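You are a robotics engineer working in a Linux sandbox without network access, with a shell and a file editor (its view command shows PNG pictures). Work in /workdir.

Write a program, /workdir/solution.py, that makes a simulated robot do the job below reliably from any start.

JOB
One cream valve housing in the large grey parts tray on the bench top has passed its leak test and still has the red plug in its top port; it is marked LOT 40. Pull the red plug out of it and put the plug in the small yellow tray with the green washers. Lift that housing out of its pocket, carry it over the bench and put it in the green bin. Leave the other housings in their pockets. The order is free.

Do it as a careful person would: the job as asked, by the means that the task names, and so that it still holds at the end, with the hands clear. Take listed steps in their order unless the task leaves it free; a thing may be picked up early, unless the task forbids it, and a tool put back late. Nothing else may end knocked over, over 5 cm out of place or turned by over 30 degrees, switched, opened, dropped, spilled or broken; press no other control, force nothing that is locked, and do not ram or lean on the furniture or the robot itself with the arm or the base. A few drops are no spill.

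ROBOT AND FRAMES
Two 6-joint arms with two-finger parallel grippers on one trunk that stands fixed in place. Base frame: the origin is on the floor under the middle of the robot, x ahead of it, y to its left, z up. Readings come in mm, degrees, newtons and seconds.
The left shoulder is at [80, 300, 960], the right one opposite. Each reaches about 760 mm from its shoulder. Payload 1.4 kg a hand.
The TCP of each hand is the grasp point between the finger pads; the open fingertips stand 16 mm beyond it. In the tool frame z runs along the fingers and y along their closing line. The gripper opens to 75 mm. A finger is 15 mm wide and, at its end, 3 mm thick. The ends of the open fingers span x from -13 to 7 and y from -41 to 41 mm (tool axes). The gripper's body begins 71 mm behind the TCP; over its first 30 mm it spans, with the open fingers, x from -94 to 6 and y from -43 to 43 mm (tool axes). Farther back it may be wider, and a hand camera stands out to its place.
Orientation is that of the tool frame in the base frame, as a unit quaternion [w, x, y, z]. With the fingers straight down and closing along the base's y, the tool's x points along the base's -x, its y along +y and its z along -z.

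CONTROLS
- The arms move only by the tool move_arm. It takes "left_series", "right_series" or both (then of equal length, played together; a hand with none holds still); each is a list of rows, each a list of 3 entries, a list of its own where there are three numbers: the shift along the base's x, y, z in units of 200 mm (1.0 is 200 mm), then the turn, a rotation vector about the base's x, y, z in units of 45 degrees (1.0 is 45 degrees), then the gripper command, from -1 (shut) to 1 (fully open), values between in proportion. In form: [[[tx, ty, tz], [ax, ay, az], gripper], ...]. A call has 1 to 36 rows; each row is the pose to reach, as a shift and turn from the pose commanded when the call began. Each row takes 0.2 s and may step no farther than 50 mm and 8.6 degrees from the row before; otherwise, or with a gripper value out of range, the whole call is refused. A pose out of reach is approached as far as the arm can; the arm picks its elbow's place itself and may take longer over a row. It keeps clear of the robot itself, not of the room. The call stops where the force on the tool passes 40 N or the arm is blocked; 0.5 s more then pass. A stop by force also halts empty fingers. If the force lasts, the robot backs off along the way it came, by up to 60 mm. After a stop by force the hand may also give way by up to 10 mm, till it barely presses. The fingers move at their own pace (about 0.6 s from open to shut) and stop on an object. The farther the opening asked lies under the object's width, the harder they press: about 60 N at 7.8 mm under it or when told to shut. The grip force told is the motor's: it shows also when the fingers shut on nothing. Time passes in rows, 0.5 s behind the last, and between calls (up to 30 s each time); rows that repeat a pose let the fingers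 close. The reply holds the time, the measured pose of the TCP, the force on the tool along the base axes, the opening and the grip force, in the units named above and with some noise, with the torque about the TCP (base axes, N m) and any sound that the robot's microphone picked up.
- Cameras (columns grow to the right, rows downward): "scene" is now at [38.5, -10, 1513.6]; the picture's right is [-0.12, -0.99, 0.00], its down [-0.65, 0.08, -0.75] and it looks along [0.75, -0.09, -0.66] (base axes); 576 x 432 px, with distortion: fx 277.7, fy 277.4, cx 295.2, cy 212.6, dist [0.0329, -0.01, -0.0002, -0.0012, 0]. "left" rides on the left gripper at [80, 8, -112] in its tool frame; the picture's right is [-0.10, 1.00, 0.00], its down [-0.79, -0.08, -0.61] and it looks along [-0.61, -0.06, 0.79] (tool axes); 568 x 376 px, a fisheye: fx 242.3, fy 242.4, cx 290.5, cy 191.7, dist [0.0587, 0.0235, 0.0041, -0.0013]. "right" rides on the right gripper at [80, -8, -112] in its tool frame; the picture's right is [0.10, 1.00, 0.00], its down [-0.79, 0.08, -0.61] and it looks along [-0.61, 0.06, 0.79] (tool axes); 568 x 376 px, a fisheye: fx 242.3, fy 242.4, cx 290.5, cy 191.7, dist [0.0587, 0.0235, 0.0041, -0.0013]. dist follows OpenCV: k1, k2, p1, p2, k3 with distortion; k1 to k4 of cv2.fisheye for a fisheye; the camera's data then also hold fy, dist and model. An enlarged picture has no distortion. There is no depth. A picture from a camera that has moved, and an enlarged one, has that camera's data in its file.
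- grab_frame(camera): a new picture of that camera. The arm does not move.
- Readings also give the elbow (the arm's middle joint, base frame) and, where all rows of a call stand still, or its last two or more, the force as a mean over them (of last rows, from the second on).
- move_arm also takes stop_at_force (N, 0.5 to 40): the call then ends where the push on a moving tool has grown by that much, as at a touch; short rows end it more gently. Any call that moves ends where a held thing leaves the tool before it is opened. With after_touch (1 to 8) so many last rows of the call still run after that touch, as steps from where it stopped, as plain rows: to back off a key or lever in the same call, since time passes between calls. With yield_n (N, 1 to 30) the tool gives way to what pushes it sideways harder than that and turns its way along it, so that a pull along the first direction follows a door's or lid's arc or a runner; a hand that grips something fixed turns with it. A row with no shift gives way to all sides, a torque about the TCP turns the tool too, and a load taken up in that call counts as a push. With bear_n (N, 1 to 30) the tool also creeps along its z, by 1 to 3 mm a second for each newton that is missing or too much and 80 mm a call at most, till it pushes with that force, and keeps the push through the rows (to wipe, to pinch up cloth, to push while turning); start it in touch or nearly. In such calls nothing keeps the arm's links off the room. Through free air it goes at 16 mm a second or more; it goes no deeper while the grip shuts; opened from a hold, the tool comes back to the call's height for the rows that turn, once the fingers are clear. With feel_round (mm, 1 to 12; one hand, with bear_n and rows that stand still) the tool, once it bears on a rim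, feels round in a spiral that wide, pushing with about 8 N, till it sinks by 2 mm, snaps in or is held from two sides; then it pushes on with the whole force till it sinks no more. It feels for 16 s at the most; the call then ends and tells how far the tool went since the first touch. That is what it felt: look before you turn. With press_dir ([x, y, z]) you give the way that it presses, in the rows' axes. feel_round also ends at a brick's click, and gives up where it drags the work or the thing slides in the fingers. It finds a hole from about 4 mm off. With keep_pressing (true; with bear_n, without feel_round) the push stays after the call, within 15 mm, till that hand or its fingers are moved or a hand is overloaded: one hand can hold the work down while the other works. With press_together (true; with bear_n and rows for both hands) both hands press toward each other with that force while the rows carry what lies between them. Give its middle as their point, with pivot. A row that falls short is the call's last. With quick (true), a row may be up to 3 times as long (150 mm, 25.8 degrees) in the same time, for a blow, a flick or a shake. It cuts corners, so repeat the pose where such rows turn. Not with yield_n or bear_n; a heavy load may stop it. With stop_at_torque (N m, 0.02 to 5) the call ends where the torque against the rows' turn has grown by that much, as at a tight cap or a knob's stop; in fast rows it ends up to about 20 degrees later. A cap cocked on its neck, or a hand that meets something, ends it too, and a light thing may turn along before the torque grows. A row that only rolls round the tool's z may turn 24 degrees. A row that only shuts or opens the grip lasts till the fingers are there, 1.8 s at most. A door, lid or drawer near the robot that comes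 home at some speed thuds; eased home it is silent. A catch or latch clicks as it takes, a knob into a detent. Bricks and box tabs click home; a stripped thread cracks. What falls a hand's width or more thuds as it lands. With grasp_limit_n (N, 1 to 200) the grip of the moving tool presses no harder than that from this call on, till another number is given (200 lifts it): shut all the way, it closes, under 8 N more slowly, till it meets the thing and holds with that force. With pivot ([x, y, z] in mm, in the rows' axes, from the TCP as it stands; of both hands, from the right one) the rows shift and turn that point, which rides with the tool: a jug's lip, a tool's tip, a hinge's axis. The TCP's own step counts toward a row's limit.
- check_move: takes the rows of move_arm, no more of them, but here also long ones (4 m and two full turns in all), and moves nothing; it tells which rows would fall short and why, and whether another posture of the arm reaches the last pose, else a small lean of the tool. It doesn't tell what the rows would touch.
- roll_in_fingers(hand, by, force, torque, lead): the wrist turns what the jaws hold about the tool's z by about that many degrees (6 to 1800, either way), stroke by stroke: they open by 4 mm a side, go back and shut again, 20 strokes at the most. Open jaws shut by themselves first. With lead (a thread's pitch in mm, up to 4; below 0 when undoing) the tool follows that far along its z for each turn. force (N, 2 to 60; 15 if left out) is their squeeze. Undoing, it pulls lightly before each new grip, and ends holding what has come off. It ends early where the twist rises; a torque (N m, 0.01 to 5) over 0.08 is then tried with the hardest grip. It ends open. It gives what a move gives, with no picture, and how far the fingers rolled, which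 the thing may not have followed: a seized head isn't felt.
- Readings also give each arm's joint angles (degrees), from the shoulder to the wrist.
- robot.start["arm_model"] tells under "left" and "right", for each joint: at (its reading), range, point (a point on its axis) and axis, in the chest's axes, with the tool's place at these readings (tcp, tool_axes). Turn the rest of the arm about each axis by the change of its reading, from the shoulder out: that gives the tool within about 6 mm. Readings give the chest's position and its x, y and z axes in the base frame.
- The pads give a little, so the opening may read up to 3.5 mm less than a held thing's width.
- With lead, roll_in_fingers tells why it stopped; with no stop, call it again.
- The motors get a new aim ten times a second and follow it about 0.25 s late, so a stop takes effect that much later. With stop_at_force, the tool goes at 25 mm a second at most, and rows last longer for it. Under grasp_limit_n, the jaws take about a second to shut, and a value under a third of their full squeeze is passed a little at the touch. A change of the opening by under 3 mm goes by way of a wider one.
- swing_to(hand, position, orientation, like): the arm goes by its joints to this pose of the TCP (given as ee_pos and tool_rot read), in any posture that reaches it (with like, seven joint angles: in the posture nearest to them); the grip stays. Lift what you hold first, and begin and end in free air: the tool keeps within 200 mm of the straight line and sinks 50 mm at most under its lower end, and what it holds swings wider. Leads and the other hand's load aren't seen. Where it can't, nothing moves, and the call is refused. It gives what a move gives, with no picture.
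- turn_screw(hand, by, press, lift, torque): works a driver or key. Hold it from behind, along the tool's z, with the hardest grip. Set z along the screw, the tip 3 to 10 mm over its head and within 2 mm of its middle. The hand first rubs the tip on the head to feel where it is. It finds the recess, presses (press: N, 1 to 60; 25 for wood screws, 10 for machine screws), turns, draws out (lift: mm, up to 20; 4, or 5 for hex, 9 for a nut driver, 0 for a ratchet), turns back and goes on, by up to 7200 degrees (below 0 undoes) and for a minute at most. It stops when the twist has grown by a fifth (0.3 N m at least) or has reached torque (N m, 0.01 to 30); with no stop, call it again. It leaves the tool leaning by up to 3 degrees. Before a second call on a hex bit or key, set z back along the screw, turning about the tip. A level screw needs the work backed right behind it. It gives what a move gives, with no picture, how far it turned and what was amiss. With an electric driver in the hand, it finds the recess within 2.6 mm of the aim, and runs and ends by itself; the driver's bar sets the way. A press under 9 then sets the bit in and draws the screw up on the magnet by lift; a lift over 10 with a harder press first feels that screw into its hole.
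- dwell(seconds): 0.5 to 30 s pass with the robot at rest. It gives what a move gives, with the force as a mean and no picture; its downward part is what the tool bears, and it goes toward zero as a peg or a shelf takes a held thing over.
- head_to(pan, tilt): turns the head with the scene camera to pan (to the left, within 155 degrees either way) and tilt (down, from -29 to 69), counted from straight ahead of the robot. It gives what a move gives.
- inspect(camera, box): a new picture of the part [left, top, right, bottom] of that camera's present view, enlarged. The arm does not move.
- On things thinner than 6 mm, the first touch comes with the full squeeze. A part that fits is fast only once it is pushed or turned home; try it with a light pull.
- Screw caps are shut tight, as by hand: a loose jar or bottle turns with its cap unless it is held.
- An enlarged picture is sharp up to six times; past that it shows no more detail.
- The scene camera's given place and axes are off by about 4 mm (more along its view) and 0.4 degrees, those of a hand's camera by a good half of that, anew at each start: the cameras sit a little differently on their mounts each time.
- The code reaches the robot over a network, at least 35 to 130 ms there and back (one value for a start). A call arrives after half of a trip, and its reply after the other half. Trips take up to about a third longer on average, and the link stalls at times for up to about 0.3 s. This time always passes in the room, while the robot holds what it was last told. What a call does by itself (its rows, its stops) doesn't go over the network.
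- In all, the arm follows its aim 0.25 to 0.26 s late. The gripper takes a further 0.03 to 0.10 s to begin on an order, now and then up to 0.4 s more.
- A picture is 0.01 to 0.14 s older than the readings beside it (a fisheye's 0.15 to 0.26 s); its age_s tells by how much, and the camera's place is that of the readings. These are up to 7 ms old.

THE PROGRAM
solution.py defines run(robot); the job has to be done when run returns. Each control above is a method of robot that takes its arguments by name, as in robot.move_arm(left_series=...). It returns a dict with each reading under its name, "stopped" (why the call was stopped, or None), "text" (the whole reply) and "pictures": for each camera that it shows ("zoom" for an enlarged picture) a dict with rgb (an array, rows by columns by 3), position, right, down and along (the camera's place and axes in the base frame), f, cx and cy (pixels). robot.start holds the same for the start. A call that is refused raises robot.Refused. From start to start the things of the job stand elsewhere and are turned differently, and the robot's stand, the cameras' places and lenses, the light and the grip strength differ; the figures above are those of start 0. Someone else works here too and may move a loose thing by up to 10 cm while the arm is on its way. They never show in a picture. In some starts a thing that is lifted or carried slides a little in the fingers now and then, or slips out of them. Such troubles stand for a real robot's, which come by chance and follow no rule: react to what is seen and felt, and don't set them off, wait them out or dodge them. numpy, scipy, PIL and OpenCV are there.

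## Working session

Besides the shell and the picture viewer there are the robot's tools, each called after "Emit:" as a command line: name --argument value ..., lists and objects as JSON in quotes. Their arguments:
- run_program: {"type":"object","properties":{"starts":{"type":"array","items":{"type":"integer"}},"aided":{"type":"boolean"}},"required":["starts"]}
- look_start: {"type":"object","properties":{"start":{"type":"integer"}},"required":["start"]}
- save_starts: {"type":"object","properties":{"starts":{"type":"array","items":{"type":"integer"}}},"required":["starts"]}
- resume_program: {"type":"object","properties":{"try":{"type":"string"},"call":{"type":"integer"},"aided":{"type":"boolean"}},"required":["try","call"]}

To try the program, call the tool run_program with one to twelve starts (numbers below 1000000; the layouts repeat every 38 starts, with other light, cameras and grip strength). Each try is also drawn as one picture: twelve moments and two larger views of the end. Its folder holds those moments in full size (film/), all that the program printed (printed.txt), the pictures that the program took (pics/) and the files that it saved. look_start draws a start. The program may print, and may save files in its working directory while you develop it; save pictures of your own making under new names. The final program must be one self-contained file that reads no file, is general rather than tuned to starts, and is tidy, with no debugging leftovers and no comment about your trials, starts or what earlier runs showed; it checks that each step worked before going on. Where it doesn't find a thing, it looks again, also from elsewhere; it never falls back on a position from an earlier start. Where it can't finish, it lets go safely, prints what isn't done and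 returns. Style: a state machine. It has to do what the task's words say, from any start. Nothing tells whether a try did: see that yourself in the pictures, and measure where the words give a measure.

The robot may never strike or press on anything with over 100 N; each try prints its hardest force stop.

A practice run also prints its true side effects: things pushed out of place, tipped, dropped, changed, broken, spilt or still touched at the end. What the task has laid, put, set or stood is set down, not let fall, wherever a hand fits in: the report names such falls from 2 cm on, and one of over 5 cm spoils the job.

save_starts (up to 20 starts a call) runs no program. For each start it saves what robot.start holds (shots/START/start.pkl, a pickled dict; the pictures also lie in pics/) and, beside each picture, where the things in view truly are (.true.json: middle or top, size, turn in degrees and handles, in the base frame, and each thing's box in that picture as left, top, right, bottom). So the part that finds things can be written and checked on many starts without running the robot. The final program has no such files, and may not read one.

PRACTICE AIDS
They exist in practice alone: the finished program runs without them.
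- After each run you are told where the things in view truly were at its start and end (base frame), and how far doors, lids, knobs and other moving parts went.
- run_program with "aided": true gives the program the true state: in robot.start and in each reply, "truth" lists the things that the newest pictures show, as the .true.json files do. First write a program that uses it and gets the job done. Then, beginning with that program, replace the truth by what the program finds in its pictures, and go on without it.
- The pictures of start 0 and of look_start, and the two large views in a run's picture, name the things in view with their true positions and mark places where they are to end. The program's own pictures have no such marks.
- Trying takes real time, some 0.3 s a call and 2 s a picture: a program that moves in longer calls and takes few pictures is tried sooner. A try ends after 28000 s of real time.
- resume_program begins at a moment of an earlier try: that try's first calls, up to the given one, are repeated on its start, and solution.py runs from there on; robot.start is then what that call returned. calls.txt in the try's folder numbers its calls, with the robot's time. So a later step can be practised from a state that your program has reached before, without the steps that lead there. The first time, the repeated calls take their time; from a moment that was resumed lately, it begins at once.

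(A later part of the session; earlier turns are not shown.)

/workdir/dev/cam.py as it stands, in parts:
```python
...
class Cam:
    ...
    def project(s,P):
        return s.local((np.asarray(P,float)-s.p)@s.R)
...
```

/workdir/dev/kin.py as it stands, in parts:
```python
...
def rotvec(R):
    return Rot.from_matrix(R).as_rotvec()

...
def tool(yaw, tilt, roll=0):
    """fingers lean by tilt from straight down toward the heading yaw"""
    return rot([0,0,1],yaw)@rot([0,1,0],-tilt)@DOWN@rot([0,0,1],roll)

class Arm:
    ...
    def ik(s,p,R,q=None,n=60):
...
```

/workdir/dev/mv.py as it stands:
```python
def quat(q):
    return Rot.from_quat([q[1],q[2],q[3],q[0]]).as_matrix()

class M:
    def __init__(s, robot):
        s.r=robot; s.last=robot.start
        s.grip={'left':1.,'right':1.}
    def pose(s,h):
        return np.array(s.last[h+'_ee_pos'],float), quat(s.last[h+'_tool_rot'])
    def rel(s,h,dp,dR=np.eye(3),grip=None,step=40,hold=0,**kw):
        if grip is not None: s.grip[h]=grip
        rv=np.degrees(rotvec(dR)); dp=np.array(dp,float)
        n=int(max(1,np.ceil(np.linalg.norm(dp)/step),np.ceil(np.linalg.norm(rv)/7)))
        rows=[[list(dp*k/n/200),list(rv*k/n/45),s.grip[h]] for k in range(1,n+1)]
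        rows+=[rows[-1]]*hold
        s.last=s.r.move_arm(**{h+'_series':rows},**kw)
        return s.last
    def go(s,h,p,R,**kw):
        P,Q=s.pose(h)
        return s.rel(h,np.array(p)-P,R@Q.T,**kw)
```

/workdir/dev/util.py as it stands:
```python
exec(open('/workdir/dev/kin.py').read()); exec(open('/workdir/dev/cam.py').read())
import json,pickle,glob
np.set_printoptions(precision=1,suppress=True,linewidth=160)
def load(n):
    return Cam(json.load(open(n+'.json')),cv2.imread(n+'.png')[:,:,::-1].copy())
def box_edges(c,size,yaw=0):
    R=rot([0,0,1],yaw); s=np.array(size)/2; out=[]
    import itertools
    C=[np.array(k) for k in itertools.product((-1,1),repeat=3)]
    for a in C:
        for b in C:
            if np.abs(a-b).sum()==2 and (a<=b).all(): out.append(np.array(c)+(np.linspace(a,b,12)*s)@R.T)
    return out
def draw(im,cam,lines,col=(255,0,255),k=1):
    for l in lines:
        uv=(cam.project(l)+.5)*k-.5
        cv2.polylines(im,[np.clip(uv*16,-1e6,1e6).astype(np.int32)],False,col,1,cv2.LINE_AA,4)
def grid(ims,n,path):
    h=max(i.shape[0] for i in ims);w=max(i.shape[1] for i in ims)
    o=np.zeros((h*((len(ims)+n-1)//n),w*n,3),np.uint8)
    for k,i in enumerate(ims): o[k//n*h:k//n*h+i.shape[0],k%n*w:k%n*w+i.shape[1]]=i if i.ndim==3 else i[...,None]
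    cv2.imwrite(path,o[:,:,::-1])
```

View /workdir/pics/a.png

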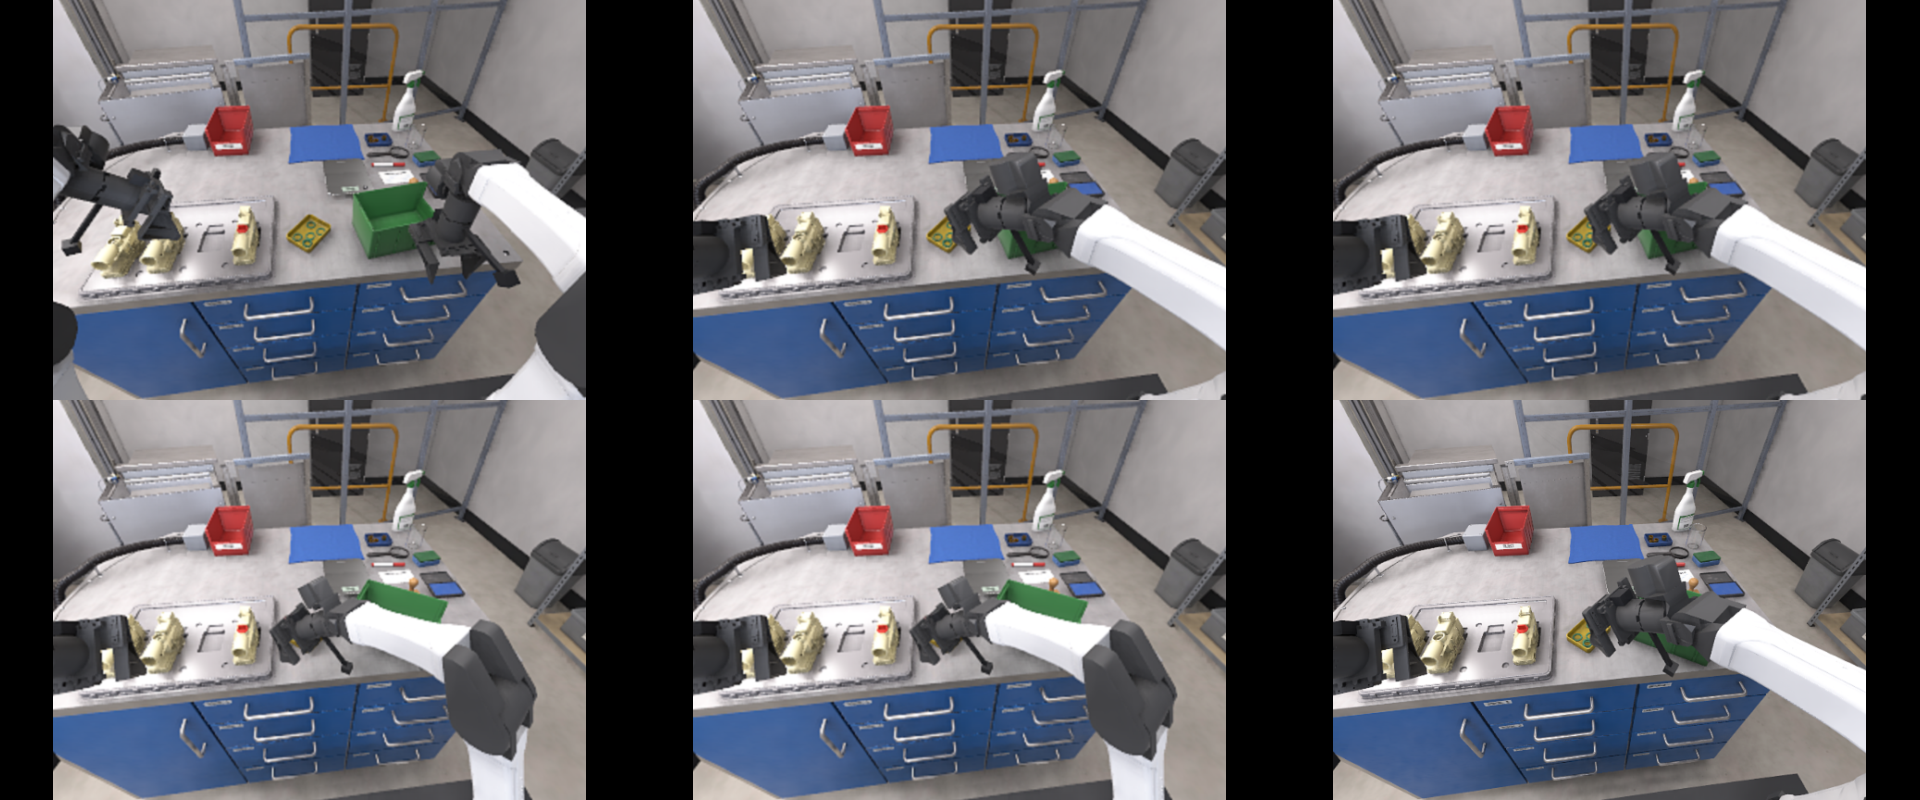

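View /workdir/pics/b.png

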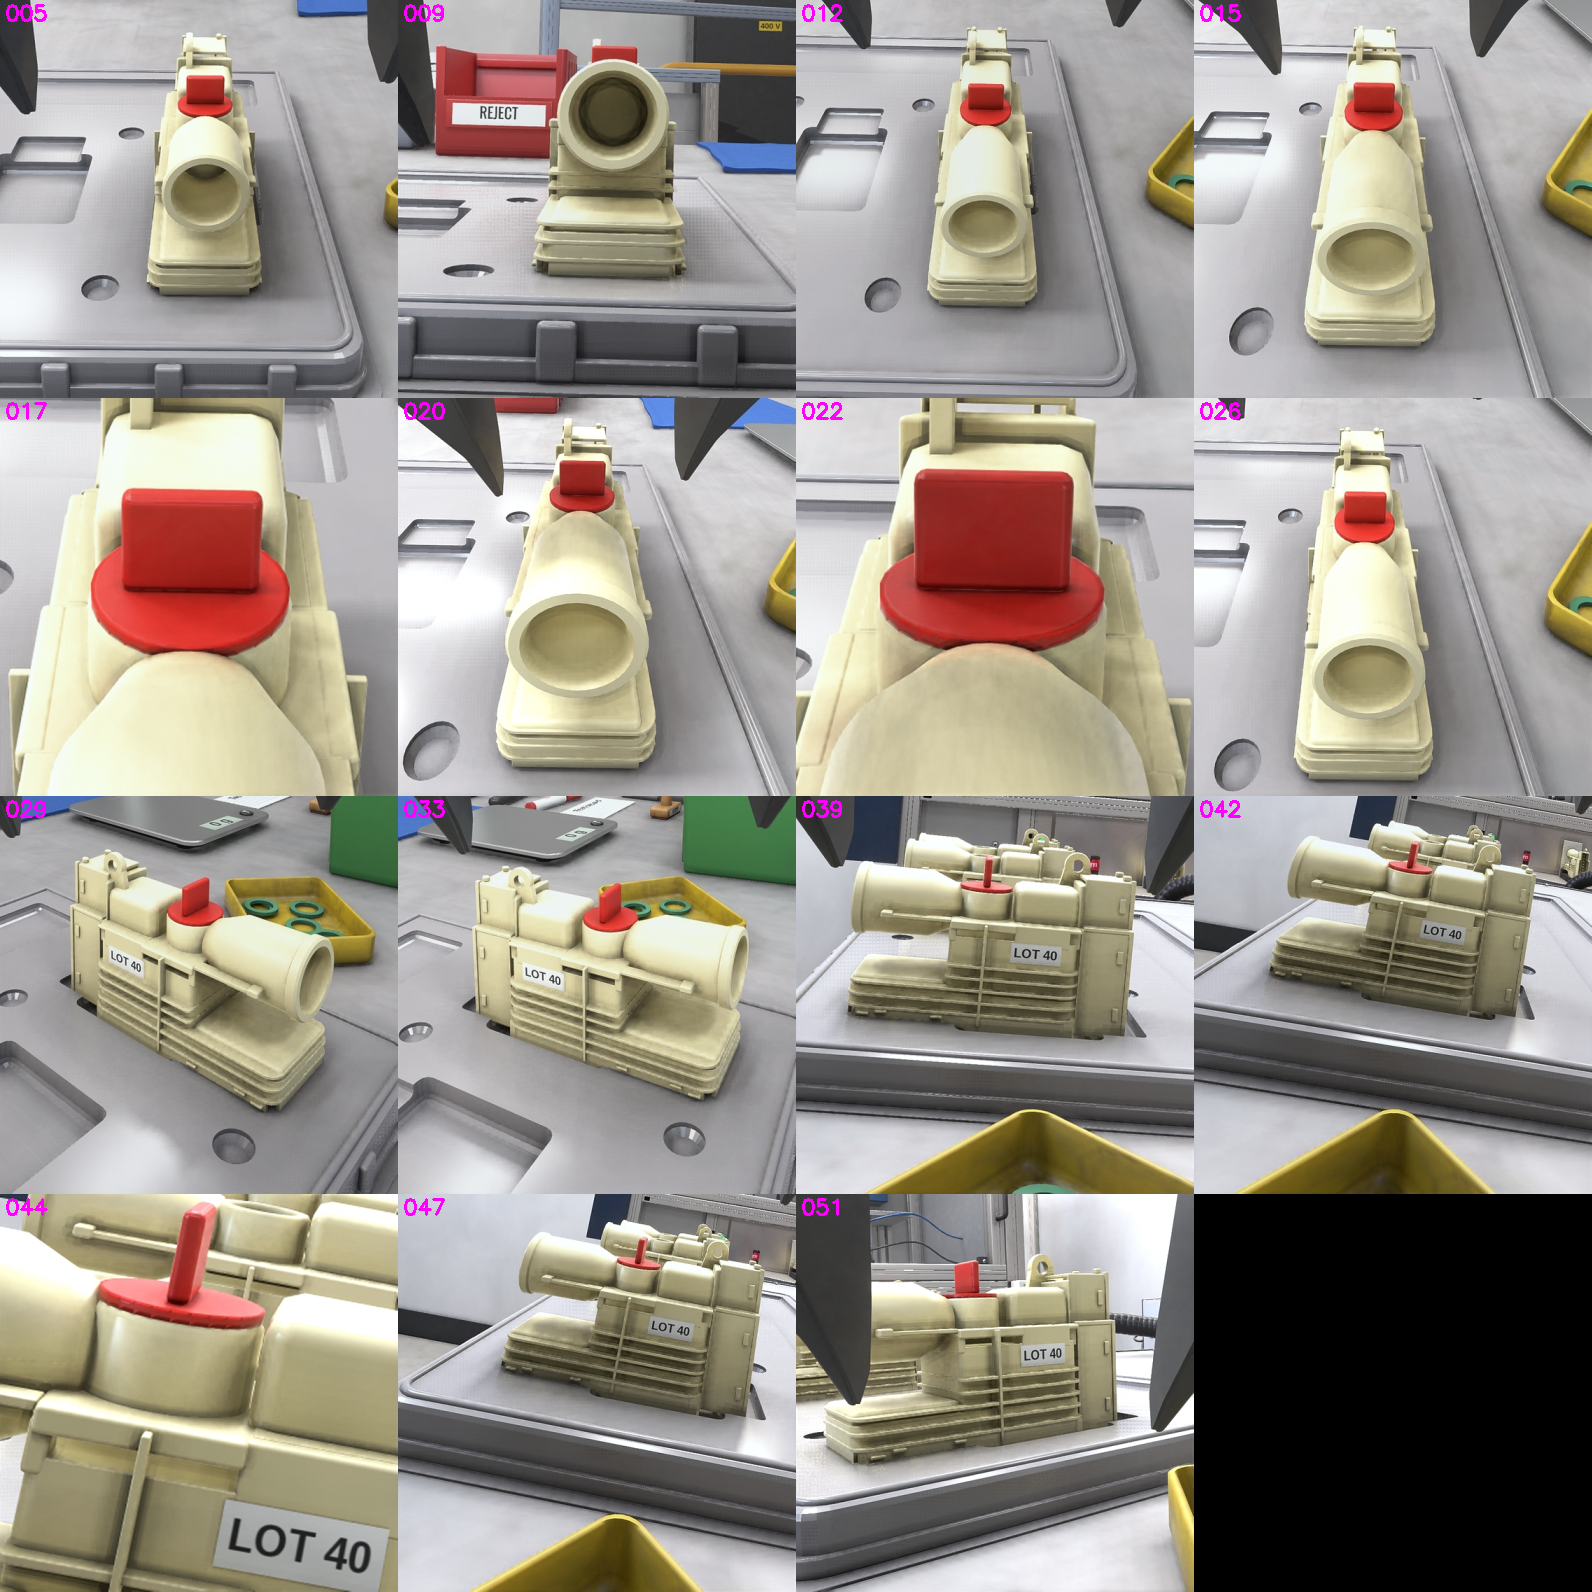

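```bash
cd /workdir/dev
python3 - <<'E'
exec(open('/workdir/dev/util.py').read())
d=pickle.load(open('../shots/0/start.pkl','rb'))
A={h:Arm(d['arm_model'][h],np.array(d['chest position'])) for h in ('left','right')}
for p,R in (([526,-30,1020],tool(85,55)),([526,40,1030],tool(85,62)),([600,30,1050],tool(100,62)),([450,40,1040],tool(55,55))):
    print(A['right'].ik(np.array(p,float),R,n=200))
E
cat > e3.py <<'E'
def zoom(robot,h,c,size):
    r=robot.grab_frame(camera=h); cam=Cam(r['pictures'][h])
    import itertools
    P=np.array(c)+np.array(list(itertools.product((-.5,.5),repeat=3)))*size
    uv=cam.project(P); lo=uv.min(0)-12; hi=uv.max(0)+12
    H,W=cam.rgb.shape[:2]
    return robot.inspect(camera=h,box=[int(max(0,lo[0])),int(max(0,lo[1])),int(min(W,hi[0])),int(min(H,hi[1]))])
def extra(r):
    return [l for l in r['text'].split('\n') if not any(l.startswith(k) for k in ('time','left_','right_','chest','head','left joints','right joints'))]
def run(robot):
    import pickle
    np.set_printoptions(precision=1,suppress=True,linewidth=160)
    m=M(robot); log=[]
    m.rel('left',[0,0,140]); m.rel('right',[0,0,140])
    m.go('left',[330,200,1120],tool(-20,50))
    for p,R,g in (([430,0,1130],tool(-60,90,0),1),([430,0,1130],tool(-60,90,90),1),([430,0,1130],tool(-60,90,-90),1),([430,0,1130],tool(-60,90,-90),-1),([430,0,1130],tool(-60,90,0),-1),([430,0,1130],tool(-60,60,0),1)):
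        r=m.go('left',p,R,hold=3,grip=g)
        for i in range(4):
            P,Q=m.pose('left'); print(P-p,np.degrees(rotvec(Q@R.T)),r['left_ft_force'],extra(r))
            r=m.go('left',p,R)
        print()
        P,Q=m.pose('left')
        z=zoom(robot,'scene',P+Q@[-20,0,-100],[200,260,160])
        log.append((P,Q,z['pictures']['zoom'],r['left_joint angles'],robot.grab_frame(camera='left')['pictures']['left']))
    pickle.dump(log,open('log.pkl','wb'))
E
cat kin.py cam.py mv.py e3.py > ../solution.py
```

```text
(array([ 19.3,  43.5,  45.7,  60.4,  41.7, -51.8]), np.float64(0.03262009555527167))
(array([ 25.2,  44.5,  47.3,  44.8,  40.3, -38.8]), np.float64(0.036808198098114225))
(array([ 20.3,  69. ,   2. ,  76.2,  29.8, -57.4]), np.float64(71.10292343596117))
(array([ 37.4,  17.3,  85.8,  23.3,  75.6, -10.3]), np.float64(0.001795931778395419))
```

Emit:
run_program --starts '[0]' --aided true

```text
start 0: the program ran to its end; ended at 40 s after 51 calls; force stops 0; side effects: none; picture: runs/006_start0/film.png
truly, at the start (base frame, mm): valve housing middle [526.0, 163.0, 960.0], turned 0.0 degrees; red port plug middle [521.0, 163.0, 993.0], turned 0.0 degrees; yellow small parts tray middle [555.0, -14.0, 912.0], turned -42.0 degrees; green parts bin middle [535.0, -275.0, 962.0], turned 8.0 degrees; valve housing middle [526.0, 373.0, 960.0], turned 0.0 degrees; parts tray middle [575.0, 320.0, 911.0], turned 90.0 degrees; valve housing middle [526.0, 478.0, 960.0], turned 0.0 degrees; top spares drawer middle [567.0, -363.0, 762.0], slid to 0.0 (shut 0.0, open 400.0); fibre sealing washer middle [561.0, -51.0, 905.0], turned -42.0 degrees; top tool drawer middle [567.0, 82.0, 762.0], slid to 0.0 (shut 0.0, open 400.0);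 fibre sealing washer middle [516.0, -6.0, 905.0], turned -42.0 degrees; fibre sealing washer middle [520.0, -7.0, 908.0], turned -42.0 degrees; fibre sealing washer middle [547.0, 22.0, 905.0], turned -42.0 degrees; fibre sealing washer middle [547.0, -17.0, 905.0], turned -42.0 degrees; second spares drawer middle [561.0, -363.0, 589.0], slid to 0.0 (shut 0.0, open 400.0); fibre sealing washer middle [589.0, -22.0, 908.0], turned -42.0 degrees
truly, at the end (base frame, mm): valve housing middle [526.0, 163.0, 960.0], turned 0.0 degrees; red port plug middle [521.0, 163.0, 993.0], turned 0.0 degrees; yellow small parts tray middle [555.0, -14.0, 912.0], turned -42.0 degrees; green parts bin middle [535.0, -275.0, 962.0], turned 8.0 degrees; fibre sealing washer middle [520.0, -7.0, 908.0], turned -42.0 degrees; fibre sealing washer middle [516.0, -6.0, 905.0], turned -42.0 degrees; fibre sealing washer middle [547.0, 22.0, 905.0], turned -42.0 degrees; fibre sealing washer middle [547.0, -17.0, 905.0], turned -42.0 degrees; fibre sealing washer middle [561.0, -51.0, 905.0], turned -42.0 degrees; fibre sealing washer middle [589.0, -22.0, 908.0], turned -42.0 degrees; fibre sealing washer middle [592.0, -22.0, 905.0], turned -42.0 degrees; top spares drawer middle [567.0, -363.0, 762.0], slid to 0.0 (shut 0.0, open 400.0); top tool drawer middle [567.0, 82.0, 762.0], slid to 0.0 (shut 0.0, open 400.0); rubber stamp middle [700.0, -385.0, 939.0], turned -90.0 degrees; parts tray middle [575.0, 320.0, 911.0], turned 90.0 degrees; valve housing middle [526.0, 373.0, 960.0], turned 0.0 degrees
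truly, parts that move: top spares drawer slides from 0 (shut) to 400 (open) mm: 0 at the start, 0 to 0 on the way, 0 at the end; top tool drawer slides from 0 (shut) to 400 (open) mm: 0 at the start, 0 to 0 on the way, 0 at the end; second spares drawer slides from 0 (shut) to 400 (open) mm: 0 at the start, 0 to 0 on the way, 0 at the end; parts scale tare button slides from 0 (shut) to 2 (open) mm: -0 at the start, -0 to -0 on the way, -0 at the end
1.1  0.5] [-0.9, 0.8, 1.5] []
[-1.3 -1.2 -5. ] [ 0.2  0.5 -0.2] [-2.1, 1.5, 0.6] []
[ 0.7 -0.9  1.3] [-0.  -0.  -0.2] [-2.5, 0.5, 1.1] []
[ 0.8 -0.9  1. ] [-0.  -0.  -0.2] [-1.4, 0.2, 0.6] []

[-0.9  0.8  4.1] [-0.2  0.1 -0. ] [0.9, 0.3, 2.8] []
[-1.   0.9  2.4] [-0.2 -0.  -0. ] [0.3, 0.4, 1.5] []
[ 0.9 -0.8 -2.4] [-0.1  0.2 -0.1] [0.2, 1.2, 1.2] []
[ 1.  -0.4 -1.9] [ 0.1 -0.2 -0.1] [-0.1, 0.1, 0.7] []

[-1.2 -2.3  2.2] [-76.4 131.8  -0.8] [-1.0, 1.2, 0.9] ['left hand out of reach, approached as far as the arm can: row 5 (row 5: joint 6 at its end (1 is at the shoulder); short by 1.0 mm and 7.0 degrees)']
[-1.2 -2.2  2.3] [-76.4 131.8  -0.8] [-1.3, 0.2, 1.2] ['left hand out of reach, approached as far as the arm can: row 1 (row 1: joint 6 at its end (1 is at the shoulder); short by 1.0 mm and 7.0 degrees)']
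[-1.2 -2.2  2.2] [-76.4 131.8  -0.8] [-1.5, 0.1, 1.3] ['left hand out of reach, approached as far as the arm can: row 1 (row 1: joint 6 at its end (1 is at the shoulder); short by 1.0 mm and 7.0 degrees)']
[-0.9 -1.8  2.7] [-76.6 131.4  -1.6] [-0.3, -0.8, 2.7] ['left hand out of reach, approached as far as the arm can: row 1 (row 1: joint 6 at its end (1 is at the shoulder); short by 1.0 mm and 7.0 degrees)']

[-0.7 -1.9  1.9] [-76.6 131.   -1.9] [-0.8, -0.6, 1.5] ['left hand out of reach, approached as far as the arm can: row 1 (row 1: joint 6 at its end (1 is at the shoulder); short by 0.0 mm and 7.0 degrees)']
[-0.7 -1.8  1.8] [-76.5 131.2  -2. ] [-1.5, 0.5, 1.8] ['left hand out of reach, approached as far as the arm can: row 1 (row 1: joint 6 at its end (1 is at the shoulder); short by 1.0 mm and 7.0 degrees)']
[-0.7 -1.8  1.7] [-76.5 131.2  -2. ] [-0.8, 0.6, 1.5] ['left hand out of reach, approached as far as the arm can: row 1 (row 1: joint 6 at its end (1 is at the shoulder); short by 1.0 mm and 7.0 degrees)']
[-0.9 -1.4  3. ] [-76.5 130.9  -2.4] [1.3, -1.0, 1.3] ['left hand out of reach, approached as far as the arm can: row 1 (row 1: joint 6 at its end (1 is at the shoulder); short by 0.0 mm and 7.0 degrees)']

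[-1.7 -0.2 -4.4] [ 0.  -0.4 -0. ] [-3.3, 0.9, -0.4] []
[ 0.2 -0.9 -1.4] [ 0.1 -0.2 -0.1] [-5.4, 2.4, -2.4] []
[ 0.5 -0.3 -0.3] [-0.1  0.2  0.1] [-1.3, 0.1, -0.8] []
[ 0.8  0.1 -0.3] [-0.1  0.2  0.1] [-1.5, 0.2, -1.6] []

[-1.1  2.6  3.8] [-0.5 -0.1 -0.1] [-2.7, 2.6, -3.6] []
[-0.1 -0.5 -0.4] [ 0.3 -0.1 -0.1] [-1.6, 1.7, -0.9] []
[ 0.1 -0.2 -0.3] [ 0.2 -0.1  0. ] [-1.9, 0.9, 0.2] []
[ 0.4 -0.  -0.3] [ 0.2 -0.1  0. ] [-2.3, 1.3, -1.5] []
```

```bash
cd /workdir/dev; python3 - <<'E'
exec(open('/workdir/dev/util.py').read())
log=pickle.load(open('../runs/006_start0/log.pkl','rb'))
ims=[]
for k in (0,1,4,5):
    P,Q,z,q,f=log[k]
    c=Cam(z); im=c.rgb.copy()
    L=box_edges([-44,0,-86],[100,86,30])+box_edges([-3,0,8],[20,82,16])+box_edges([80,8,-112],[10,10,10])
    draw(im,c,[l@Q.T+P for l in L]); ims.append(im)
for k in (0,4):
    P,Q,z,q,f=log[k]
    c=Cam(f); im=c.rgb.copy()
    L=box_edges([-44,0,-86],[100,86,30])+box_edges([-3,0,8],[20,82,16])
    draw(im,c,[l@Q.T+P for l in L]); ims.append(im)
grid(ims,3,'/workdir/pics/a.png')
E
```

```text
(no output)
```

View /workdir/pics/a.png

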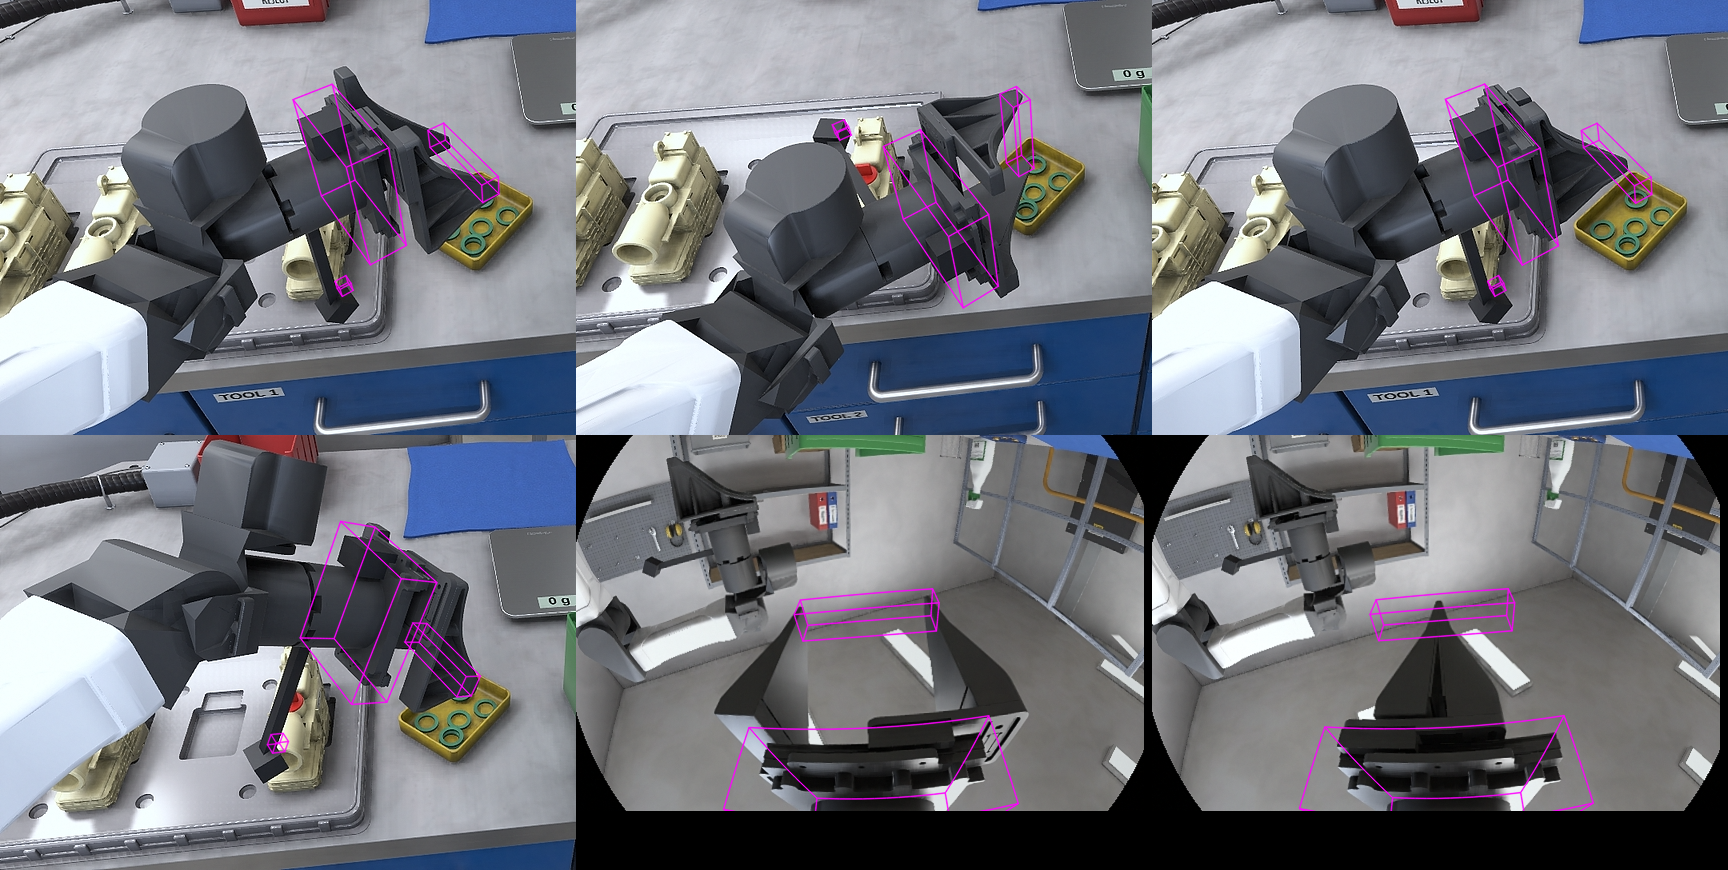

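```bash
cd /workdir/dev; cat > fit.py <<'E'
from scipy.spatial import ConvexHull
from scipy.ndimage import map_coordinates
import itertools

def frame(R=np.eye(3), p=(0,0,0)):
    T=np.eye(4); T[:3,:3]=R; T[:3,3]=p; return T
def apply(T,P): return np.asarray(P,float)@T[:3,:3].T+T[:3,3]
def inv(T): return frame(T[:3,:3].T,-T[:3,:3].T@T[:3,3])
def box(x,y,z): return np.array(list(itertools.product(x,y,z)),float)
def rounded(x,y,z,r):
    """box with cut upright corners"""
    c=r*.6
    return np.vstack([box((x[0]+c,x[1]-c),y,z),box(x,(y[0]+c,y[1]-c),z)])
def lathe(axis,centre,rings,n=16):
    a=np.arange(n)*2*np.pi/n; out=[]
    for at,r in rings:
        ring=np.c_[np.cos(a),np.sin(a)]*r*1.01+centre
        out.append(np.insert(ring,axis,at,axis=1))
    return np.vstack(out)

class Solid:
    def __init__(s,pieces):
        s.planes=[];E=[]
        for P in pieces:
            h=ConvexHull(P); eq=h.equations
            s.planes.append(np.unique(eq.round(5),axis=0))
            for i,(tri,nb) in enumerate(zip(h.simplices,h.neighbors)):
                for k,j in enumerate(nb):
                    if j>i and eq[i,:3]@eq[j,:3]<1-1e-8:
                        a,b=np.delete(tri,k); E.append([P[a],P[b],eq[i,:3],eq[j,:3]])
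        s.edges=np.array(E); s.points=np.vstack(pieces)
    def depth(s,eye,dirs):
        best=np.full(len(dirs),np.inf)
        for pl in s.planes:
            den=dirs@pl[:,:3].T; den[np.abs(den)<1e-12]=1e-12
            t=-(pl[:,:3]@eye+pl[:,3])/den
            near=np.where(den<0,t,0).max(1); far=np.where(den>0,t,np.inf).min(1)
            best=np.where(near<far,np.minimum(best,near),best)
        return best
    def outline(s,eye,spacing):
        a,b,n1,n2=s.edges.transpose(1,0,2)
        on=(np.einsum('ij,ij->i',eye-a,n1)>0)!=(np.einsum('ij,ij->i',eye-a,n2)>0)
        a,b,n=a[on],b[on],(n1+n2)[on]
        out=np.cross(b-a,a-eye); seen=np.linalg.norm(out,axis=1)
        out/=np.maximum(seen,1e-9)[:,None]; out*=np.sign(np.einsum('ij,ij->i',out,n))[:,None]
        k=np.maximum(np.round(seen/np.linalg.norm((a+b)/2-eye,axis=1)/spacing),1).astype(int)
        i=np.repeat(np.arange(len(k)),k); t=(np.arange(len(i))-np.repeat(np.cumsum(k)-k,k)+.5)/k[i]
        P=a[i]+(b-a)[i]*t[:,None]; N=out[i]
        free=np.isinf(s.depth(eye,P+.3*N-eye))
        return P[free],N[free]

def ramp(v,lo,hi): return np.clip((v-lo)/(hi-lo),0,1)

def white_of(rgb):
    px=rgb[::3,::3].reshape(-1,3).astype(float)
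    px=px[(px.min(1)>70)&(px.max(1)<245)]
    ch=px/px.mean(1)[:,None]; w=np.ones(3)
    for tol in (.15,.08,.05):
        w=np.median(ch[np.abs(ch-w).max(1)<tol],axis=0)
    return w

def colours(rgb,white):
    im=cv2.GaussianBlur(rgb.astype(np.float32),(0,0),.7)
    im=np.minimum(im/white.astype(np.float32),255/white.max())
    r,g,b=im[...,0],im[...,1],im[...,2]; top=im.max(2)+8
    warm=(np.minimum(r,g)-b)/top; redder=(r-g)/top
    c={}
    c['red']=ramp(redder,.2,.5)*ramp(-warm,-.25,-.15)
    c['yellow']=ramp(warm,.3,.5)*ramp(redder,-.02,.05)*ramp(-redder,-.35,-.28)
    c['green']=ramp((g-np.maximum(r,b))/top,.06,.26)
    c['cream']=ramp(warm,.02,.10)*ramp(-warm,-.5,-.4)*ramp(-np.abs(redder),-.16,-.10)*ramp(top,45,65)
    c['dark']=ramp(-top,-95,-75)*ramp(-(im.max(2)-im.min(2))/top,-.3,-.2)
    return c

def edge_offsets(fg,unknown,uv,n,reach):
    """where along each normal the mask steps from inside to outside"""
    w=3; k=np.arange(-reach-w,reach+w+1)
    xy=(uv[:,None]+n[:,None]*k[None,:,None]).astype(np.float32)
    f=cv2.remap(fg,xy[...,0],xy[...,1],cv2.INTER_LINEAR,borderMode=cv2.BORDER_REPLICATE)
    u=cv2.remap(unknown,xy[...,0],xy[...,1],cv2.INTER_LINEAR,borderValue=1)
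    cs=np.c_[np.zeros(len(f)),np.cumsum(f,1)]; j=np.arange(w,len(k)-w)
    inside=(cs[:,j]-cs[:,j-w])/w; outside=(cs[:,j+w+1]-cs[:,j+1])/w
    step=(inside-outside)
    best=np.argmax(step*(1-.5*(k[j]/reach)**2),1); r=np.arange(len(f)); jb=j[best]
    win=jb[:,None]+np.arange(-w,w+1)
    fw=f[r[:,None],win]; hi=fw[:,:w].max(1); lo=fw[:,w+1:].min(1)
    d=k[jb]-w-.5+np.clip((fw-lo[:,None])/np.maximum(hi-lo,.1)[:,None],0,1).sum(1)
    blind=u[r[:,None],win].max(1)>.5
    return d,np.where(blind,0,ramp(step[r,best],.25,.6)),u[:,reach:reach+2*w+1].max(1)>.5

def measure(cam,T,solid,fg,unknown,reach_mm,spacing,hiders=()):
    eye=apply(inv(T),cam.p)
    P,N=solid.outline(eye,spacing)
    for h in hiders:
        keep=h.depth(eye,P+.7*N-eye)>1; P,N=P[keep],N[keep]
    W=apply(T,P); uv=cam.project(W); n=cam.project(apply(T,P+.2*N))-uv
    scale=np.linalg.norm(n,axis=1)/.2; n/=np.linalg.norm(n,axis=1)[:,None]
    reach=int(max(3,reach_mm*np.median(scale)))
    d,w,blind=edge_offsets(fg,unknown,uv,n,reach)
    return W,N@T[:3,:3].T,d/scale,w,blind,uv,n*d[:,None]

def fit(cam,T,layers,sig_p,sig_r,reaches=(20,14,10,7,5,3,3,2,2),T0=None):
    """layers: (solid, fg, unknown, spacing, hiders)"""
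    T=T.copy(); T0=T.copy() if T0 is None else T0
    prior=1/np.r_[np.broadcast_to(sig_p,3),np.radians(np.broadcast_to(sig_r,3))]**2
    for reach in reaches:
        M=[measure(cam,T,s,fg,un,reach,sp,hd)[:5] for s,fg,un,sp,hd in layers]
        W,N,d,w,blind=(np.concatenate(x) for x in zip(*M))
        J=np.c_[N,np.cross(W-T[:3,3],N)]; x=np.zeros(6)
        off=np.r_[T[:3,3]-T0[:3,3],rotvec(T[:3,:3]@T0[:3,:3].T)]
        for i in range(4):
            r=d-J@x; s=max(reach/4,.5); ww=w/(1+(r/s)**2)/(3*s)**2
            x=np.linalg.solve(J.T@(J*ww[:,None])+np.diag(prior),J.T@(ww*d)-prior*off)
        T=frame(Rot.from_rotvec(x[3:]).as_matrix()@T[:3,:3],T[:3,3]+x[:3])
    good=(w>.3)&(np.abs(d-J@x)<2)
    return T,good.sum()/max((~blind).sum(),1),(~blind).mean()
E
cat > shape.py <<'E'
HP=dict(sx0=-74,sx1=-20,sy=25,sz0=-38,sz1=-13, bx0=-22,bx1=45,by=24,bz1=15, rx1=74,ry=22, ux0=47,ux1=73,uy=14,uz=40,
 hx0=11,hy=15,hz=32, tx0=-74,tx1=-35,tr=20,tz=20,tx2=-19,tr2=12, ex=45,ey=8,ez=45,er=8, pr=14,
 fz0=28,fz1=30.5,tw=10,tt=2,ttop=45.5, railx=-58,railz=12,raily=22, bz0=-38)
def housing(p,pocket=True):
    class P: pass
    P.__dict__ ; q=type('q',(),p)
    return [rounded((q.sx0,q.bx1),(-q.sy,q.sy),(q.sz0,q.sz1),6), box((q.bx0,q.bx1),(-q.by,q.by),(q.bz0,q.bz1)),
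      box((q.bx1,q.rx1),(-q.ry,q.ry),(q.bz0,q.bz1)), box((q.ux0,q.ux1),(-q.uy,q.uy),(q.bz1,q.uz)),
      box((q.hx0,q.ux0),(-q.hy,q.hy),(q.bz1,q.hz)), lathe(2,(-5,0),((q.bz1,q.pr),(q.fz0,q.pr))),
      lathe(0,(0,q.tz),((q.tx0,q.tr),(q.tx1,q.tr),(q.tx2,q.tr2))), lathe(1,(q.ex,q.ez),((q.ey-2,q.er),(q.ey+2,q.er)),10),
      box((q.railx,q.bx0),(-q.raily,q.raily),(q.railz-1.5,q.railz+1.5))]
def plug(p):
    q=type('q',(),p)
    return [lathe(2,(-5,0),((q.fz0,14.5),(q.fz1,14.5)),24),box((-5-q.tt,-5+q.tt),(-q.tw,q.tw),(q.fz1,q.ttop))]
E
cat >> util.py <<'E'
exec(open('/workdir/dev/fit.py').read())
def show(cam,T,layers,reach=3):
    im=cam.rgb.copy()
    for s,fg,un,sp,hd in layers:
        W,N,d,w,blind,uv,dv=measure(cam,T,s,fg,un,reach,sp,hd)
        for a,b,ww in zip(uv,dv,w):
            cv2.circle(im,tuple(int(v) for v in np.round(a)),1,(255,0,255) if ww>.3 else (0,0,255),-1)
    return im
E
cat > m1.py <<'E'
exec(open('/workdir/dev/util.py').read()); exec(open('/workdir/dev/shape.py').read())
import time
D='/workdir/runs/005_start0/pics/'
views=[]
for n,f in (('005','004_left'),('009','008_left'),('012','011_left'),('015','014_left'),('020','019_left'),('026','025_left'),('029','028_left'),('033','032_left'),('039','038_right'),('042','041_right'),('047','046_right'),('051','050_right'),('017','016_left'),('022','021_left'),('044','043_right')):
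    c=load(D+n+'_zoom'); w=white_of(load(D+f).rgb); c.col=colours(c.rgb,w); views.append(c)
c=load('/workdir/runs/004_start0/pics/001_zoom'); c.col=colours(c.rgb,white_of(load('/workdir/runs/004_start0/pics/000_scene').rgb)); views.append(c)
def layers(c,p):
    H=Solid(housing(p));P=Solid(plug(p))
    return [(H,c.col['cream'],np.maximum(c.col['red'],c.col['dark']),2,()),(P,c.col['red'],c.col['dark'],.7,(H,))]
if __name__=='__main__':
    ims=[]
    for c in views:
        L=layers(c,HP); t=time.time()
        c.T,sc,vis=fit(c,frame(p=[526,163,960]),L,15,5)
        print(c.T[:3,3]-[526,163,960],np.degrees(rotvec(c.T[:3,:3])),round(sc,2),round(vis,2),round(time.time()-t,2))
        im=show(c,c.T,L)[::-1,::-1]; ims.append(cv2.resize(im,None,fx=.7,fy=.7,interpolation=cv2.INTER_AREA))
    grid(ims,4,'/workdir/pics/a.png')
    pickle.dump([c.T for c in views],open('T.pkl','wb'))
E
python3 m1.py
```

```text
[-4.8 -7.8  8.9] [ 5.3  5.8 -4.1] 0.77 0.95 0.04
[ -8.1 -10.    7.5] [ 4.3 -2.1 -4. ] 0.7 0.84 0.03
[6.6 0.3 4.5] [ 4.6 -1.4 -5.2] 0.71 0.98 0.04
[3.9 1.2 1.8] [ 3.7  4.7 -5.3] 0.79 1.0 0.03
[4.6 1.3 3.4] [ 4.4  3.4 -4.5] 0.8 1.0 0.03
[1.5 3.2 6.2] [ 6.4 -0.5 -3.4] 0.81 0.93 0.03
[ 1.8  1.8 -1.9] [ 7.6 -3.7 -3.3] 0.71 0.9 0.03
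[ 2.1 -1.6 -2.4] [ 6.4 -4.2 -2.2] 0.74 0.89 0.03
[-3.1 -6.4 17.8] [-4.7  0.8 -1.6] 0.62 0.86 0.04
[-8.1 11.7 16.3] [-5.6 -0.   2.5] 0.59 0.78 0.03
[ 9.4 11.  -9.5] [ 1.  -6.3  1.6] 0.16 0.81 0.03
[-15.8  -5.5   5.9] [-2.7  0.7 -0.1] 0.61 0.84 0.03
[7.  1.1 1.9] [ 3.3  0.7 -2.7] 0.85 0.58 0.04
[1.2 1.4 3.8] [ 3.9  7.4 -3.5] 0.85 0.64 0.04
[-7.1 -1.2 -1.4] [-0.7  0.6  0.2] 0.09 0.39 0.05
[ 8.4 -3.7 -0.8] [-0.5 -1.  -0.8] 0.89 0.75 0.03
```

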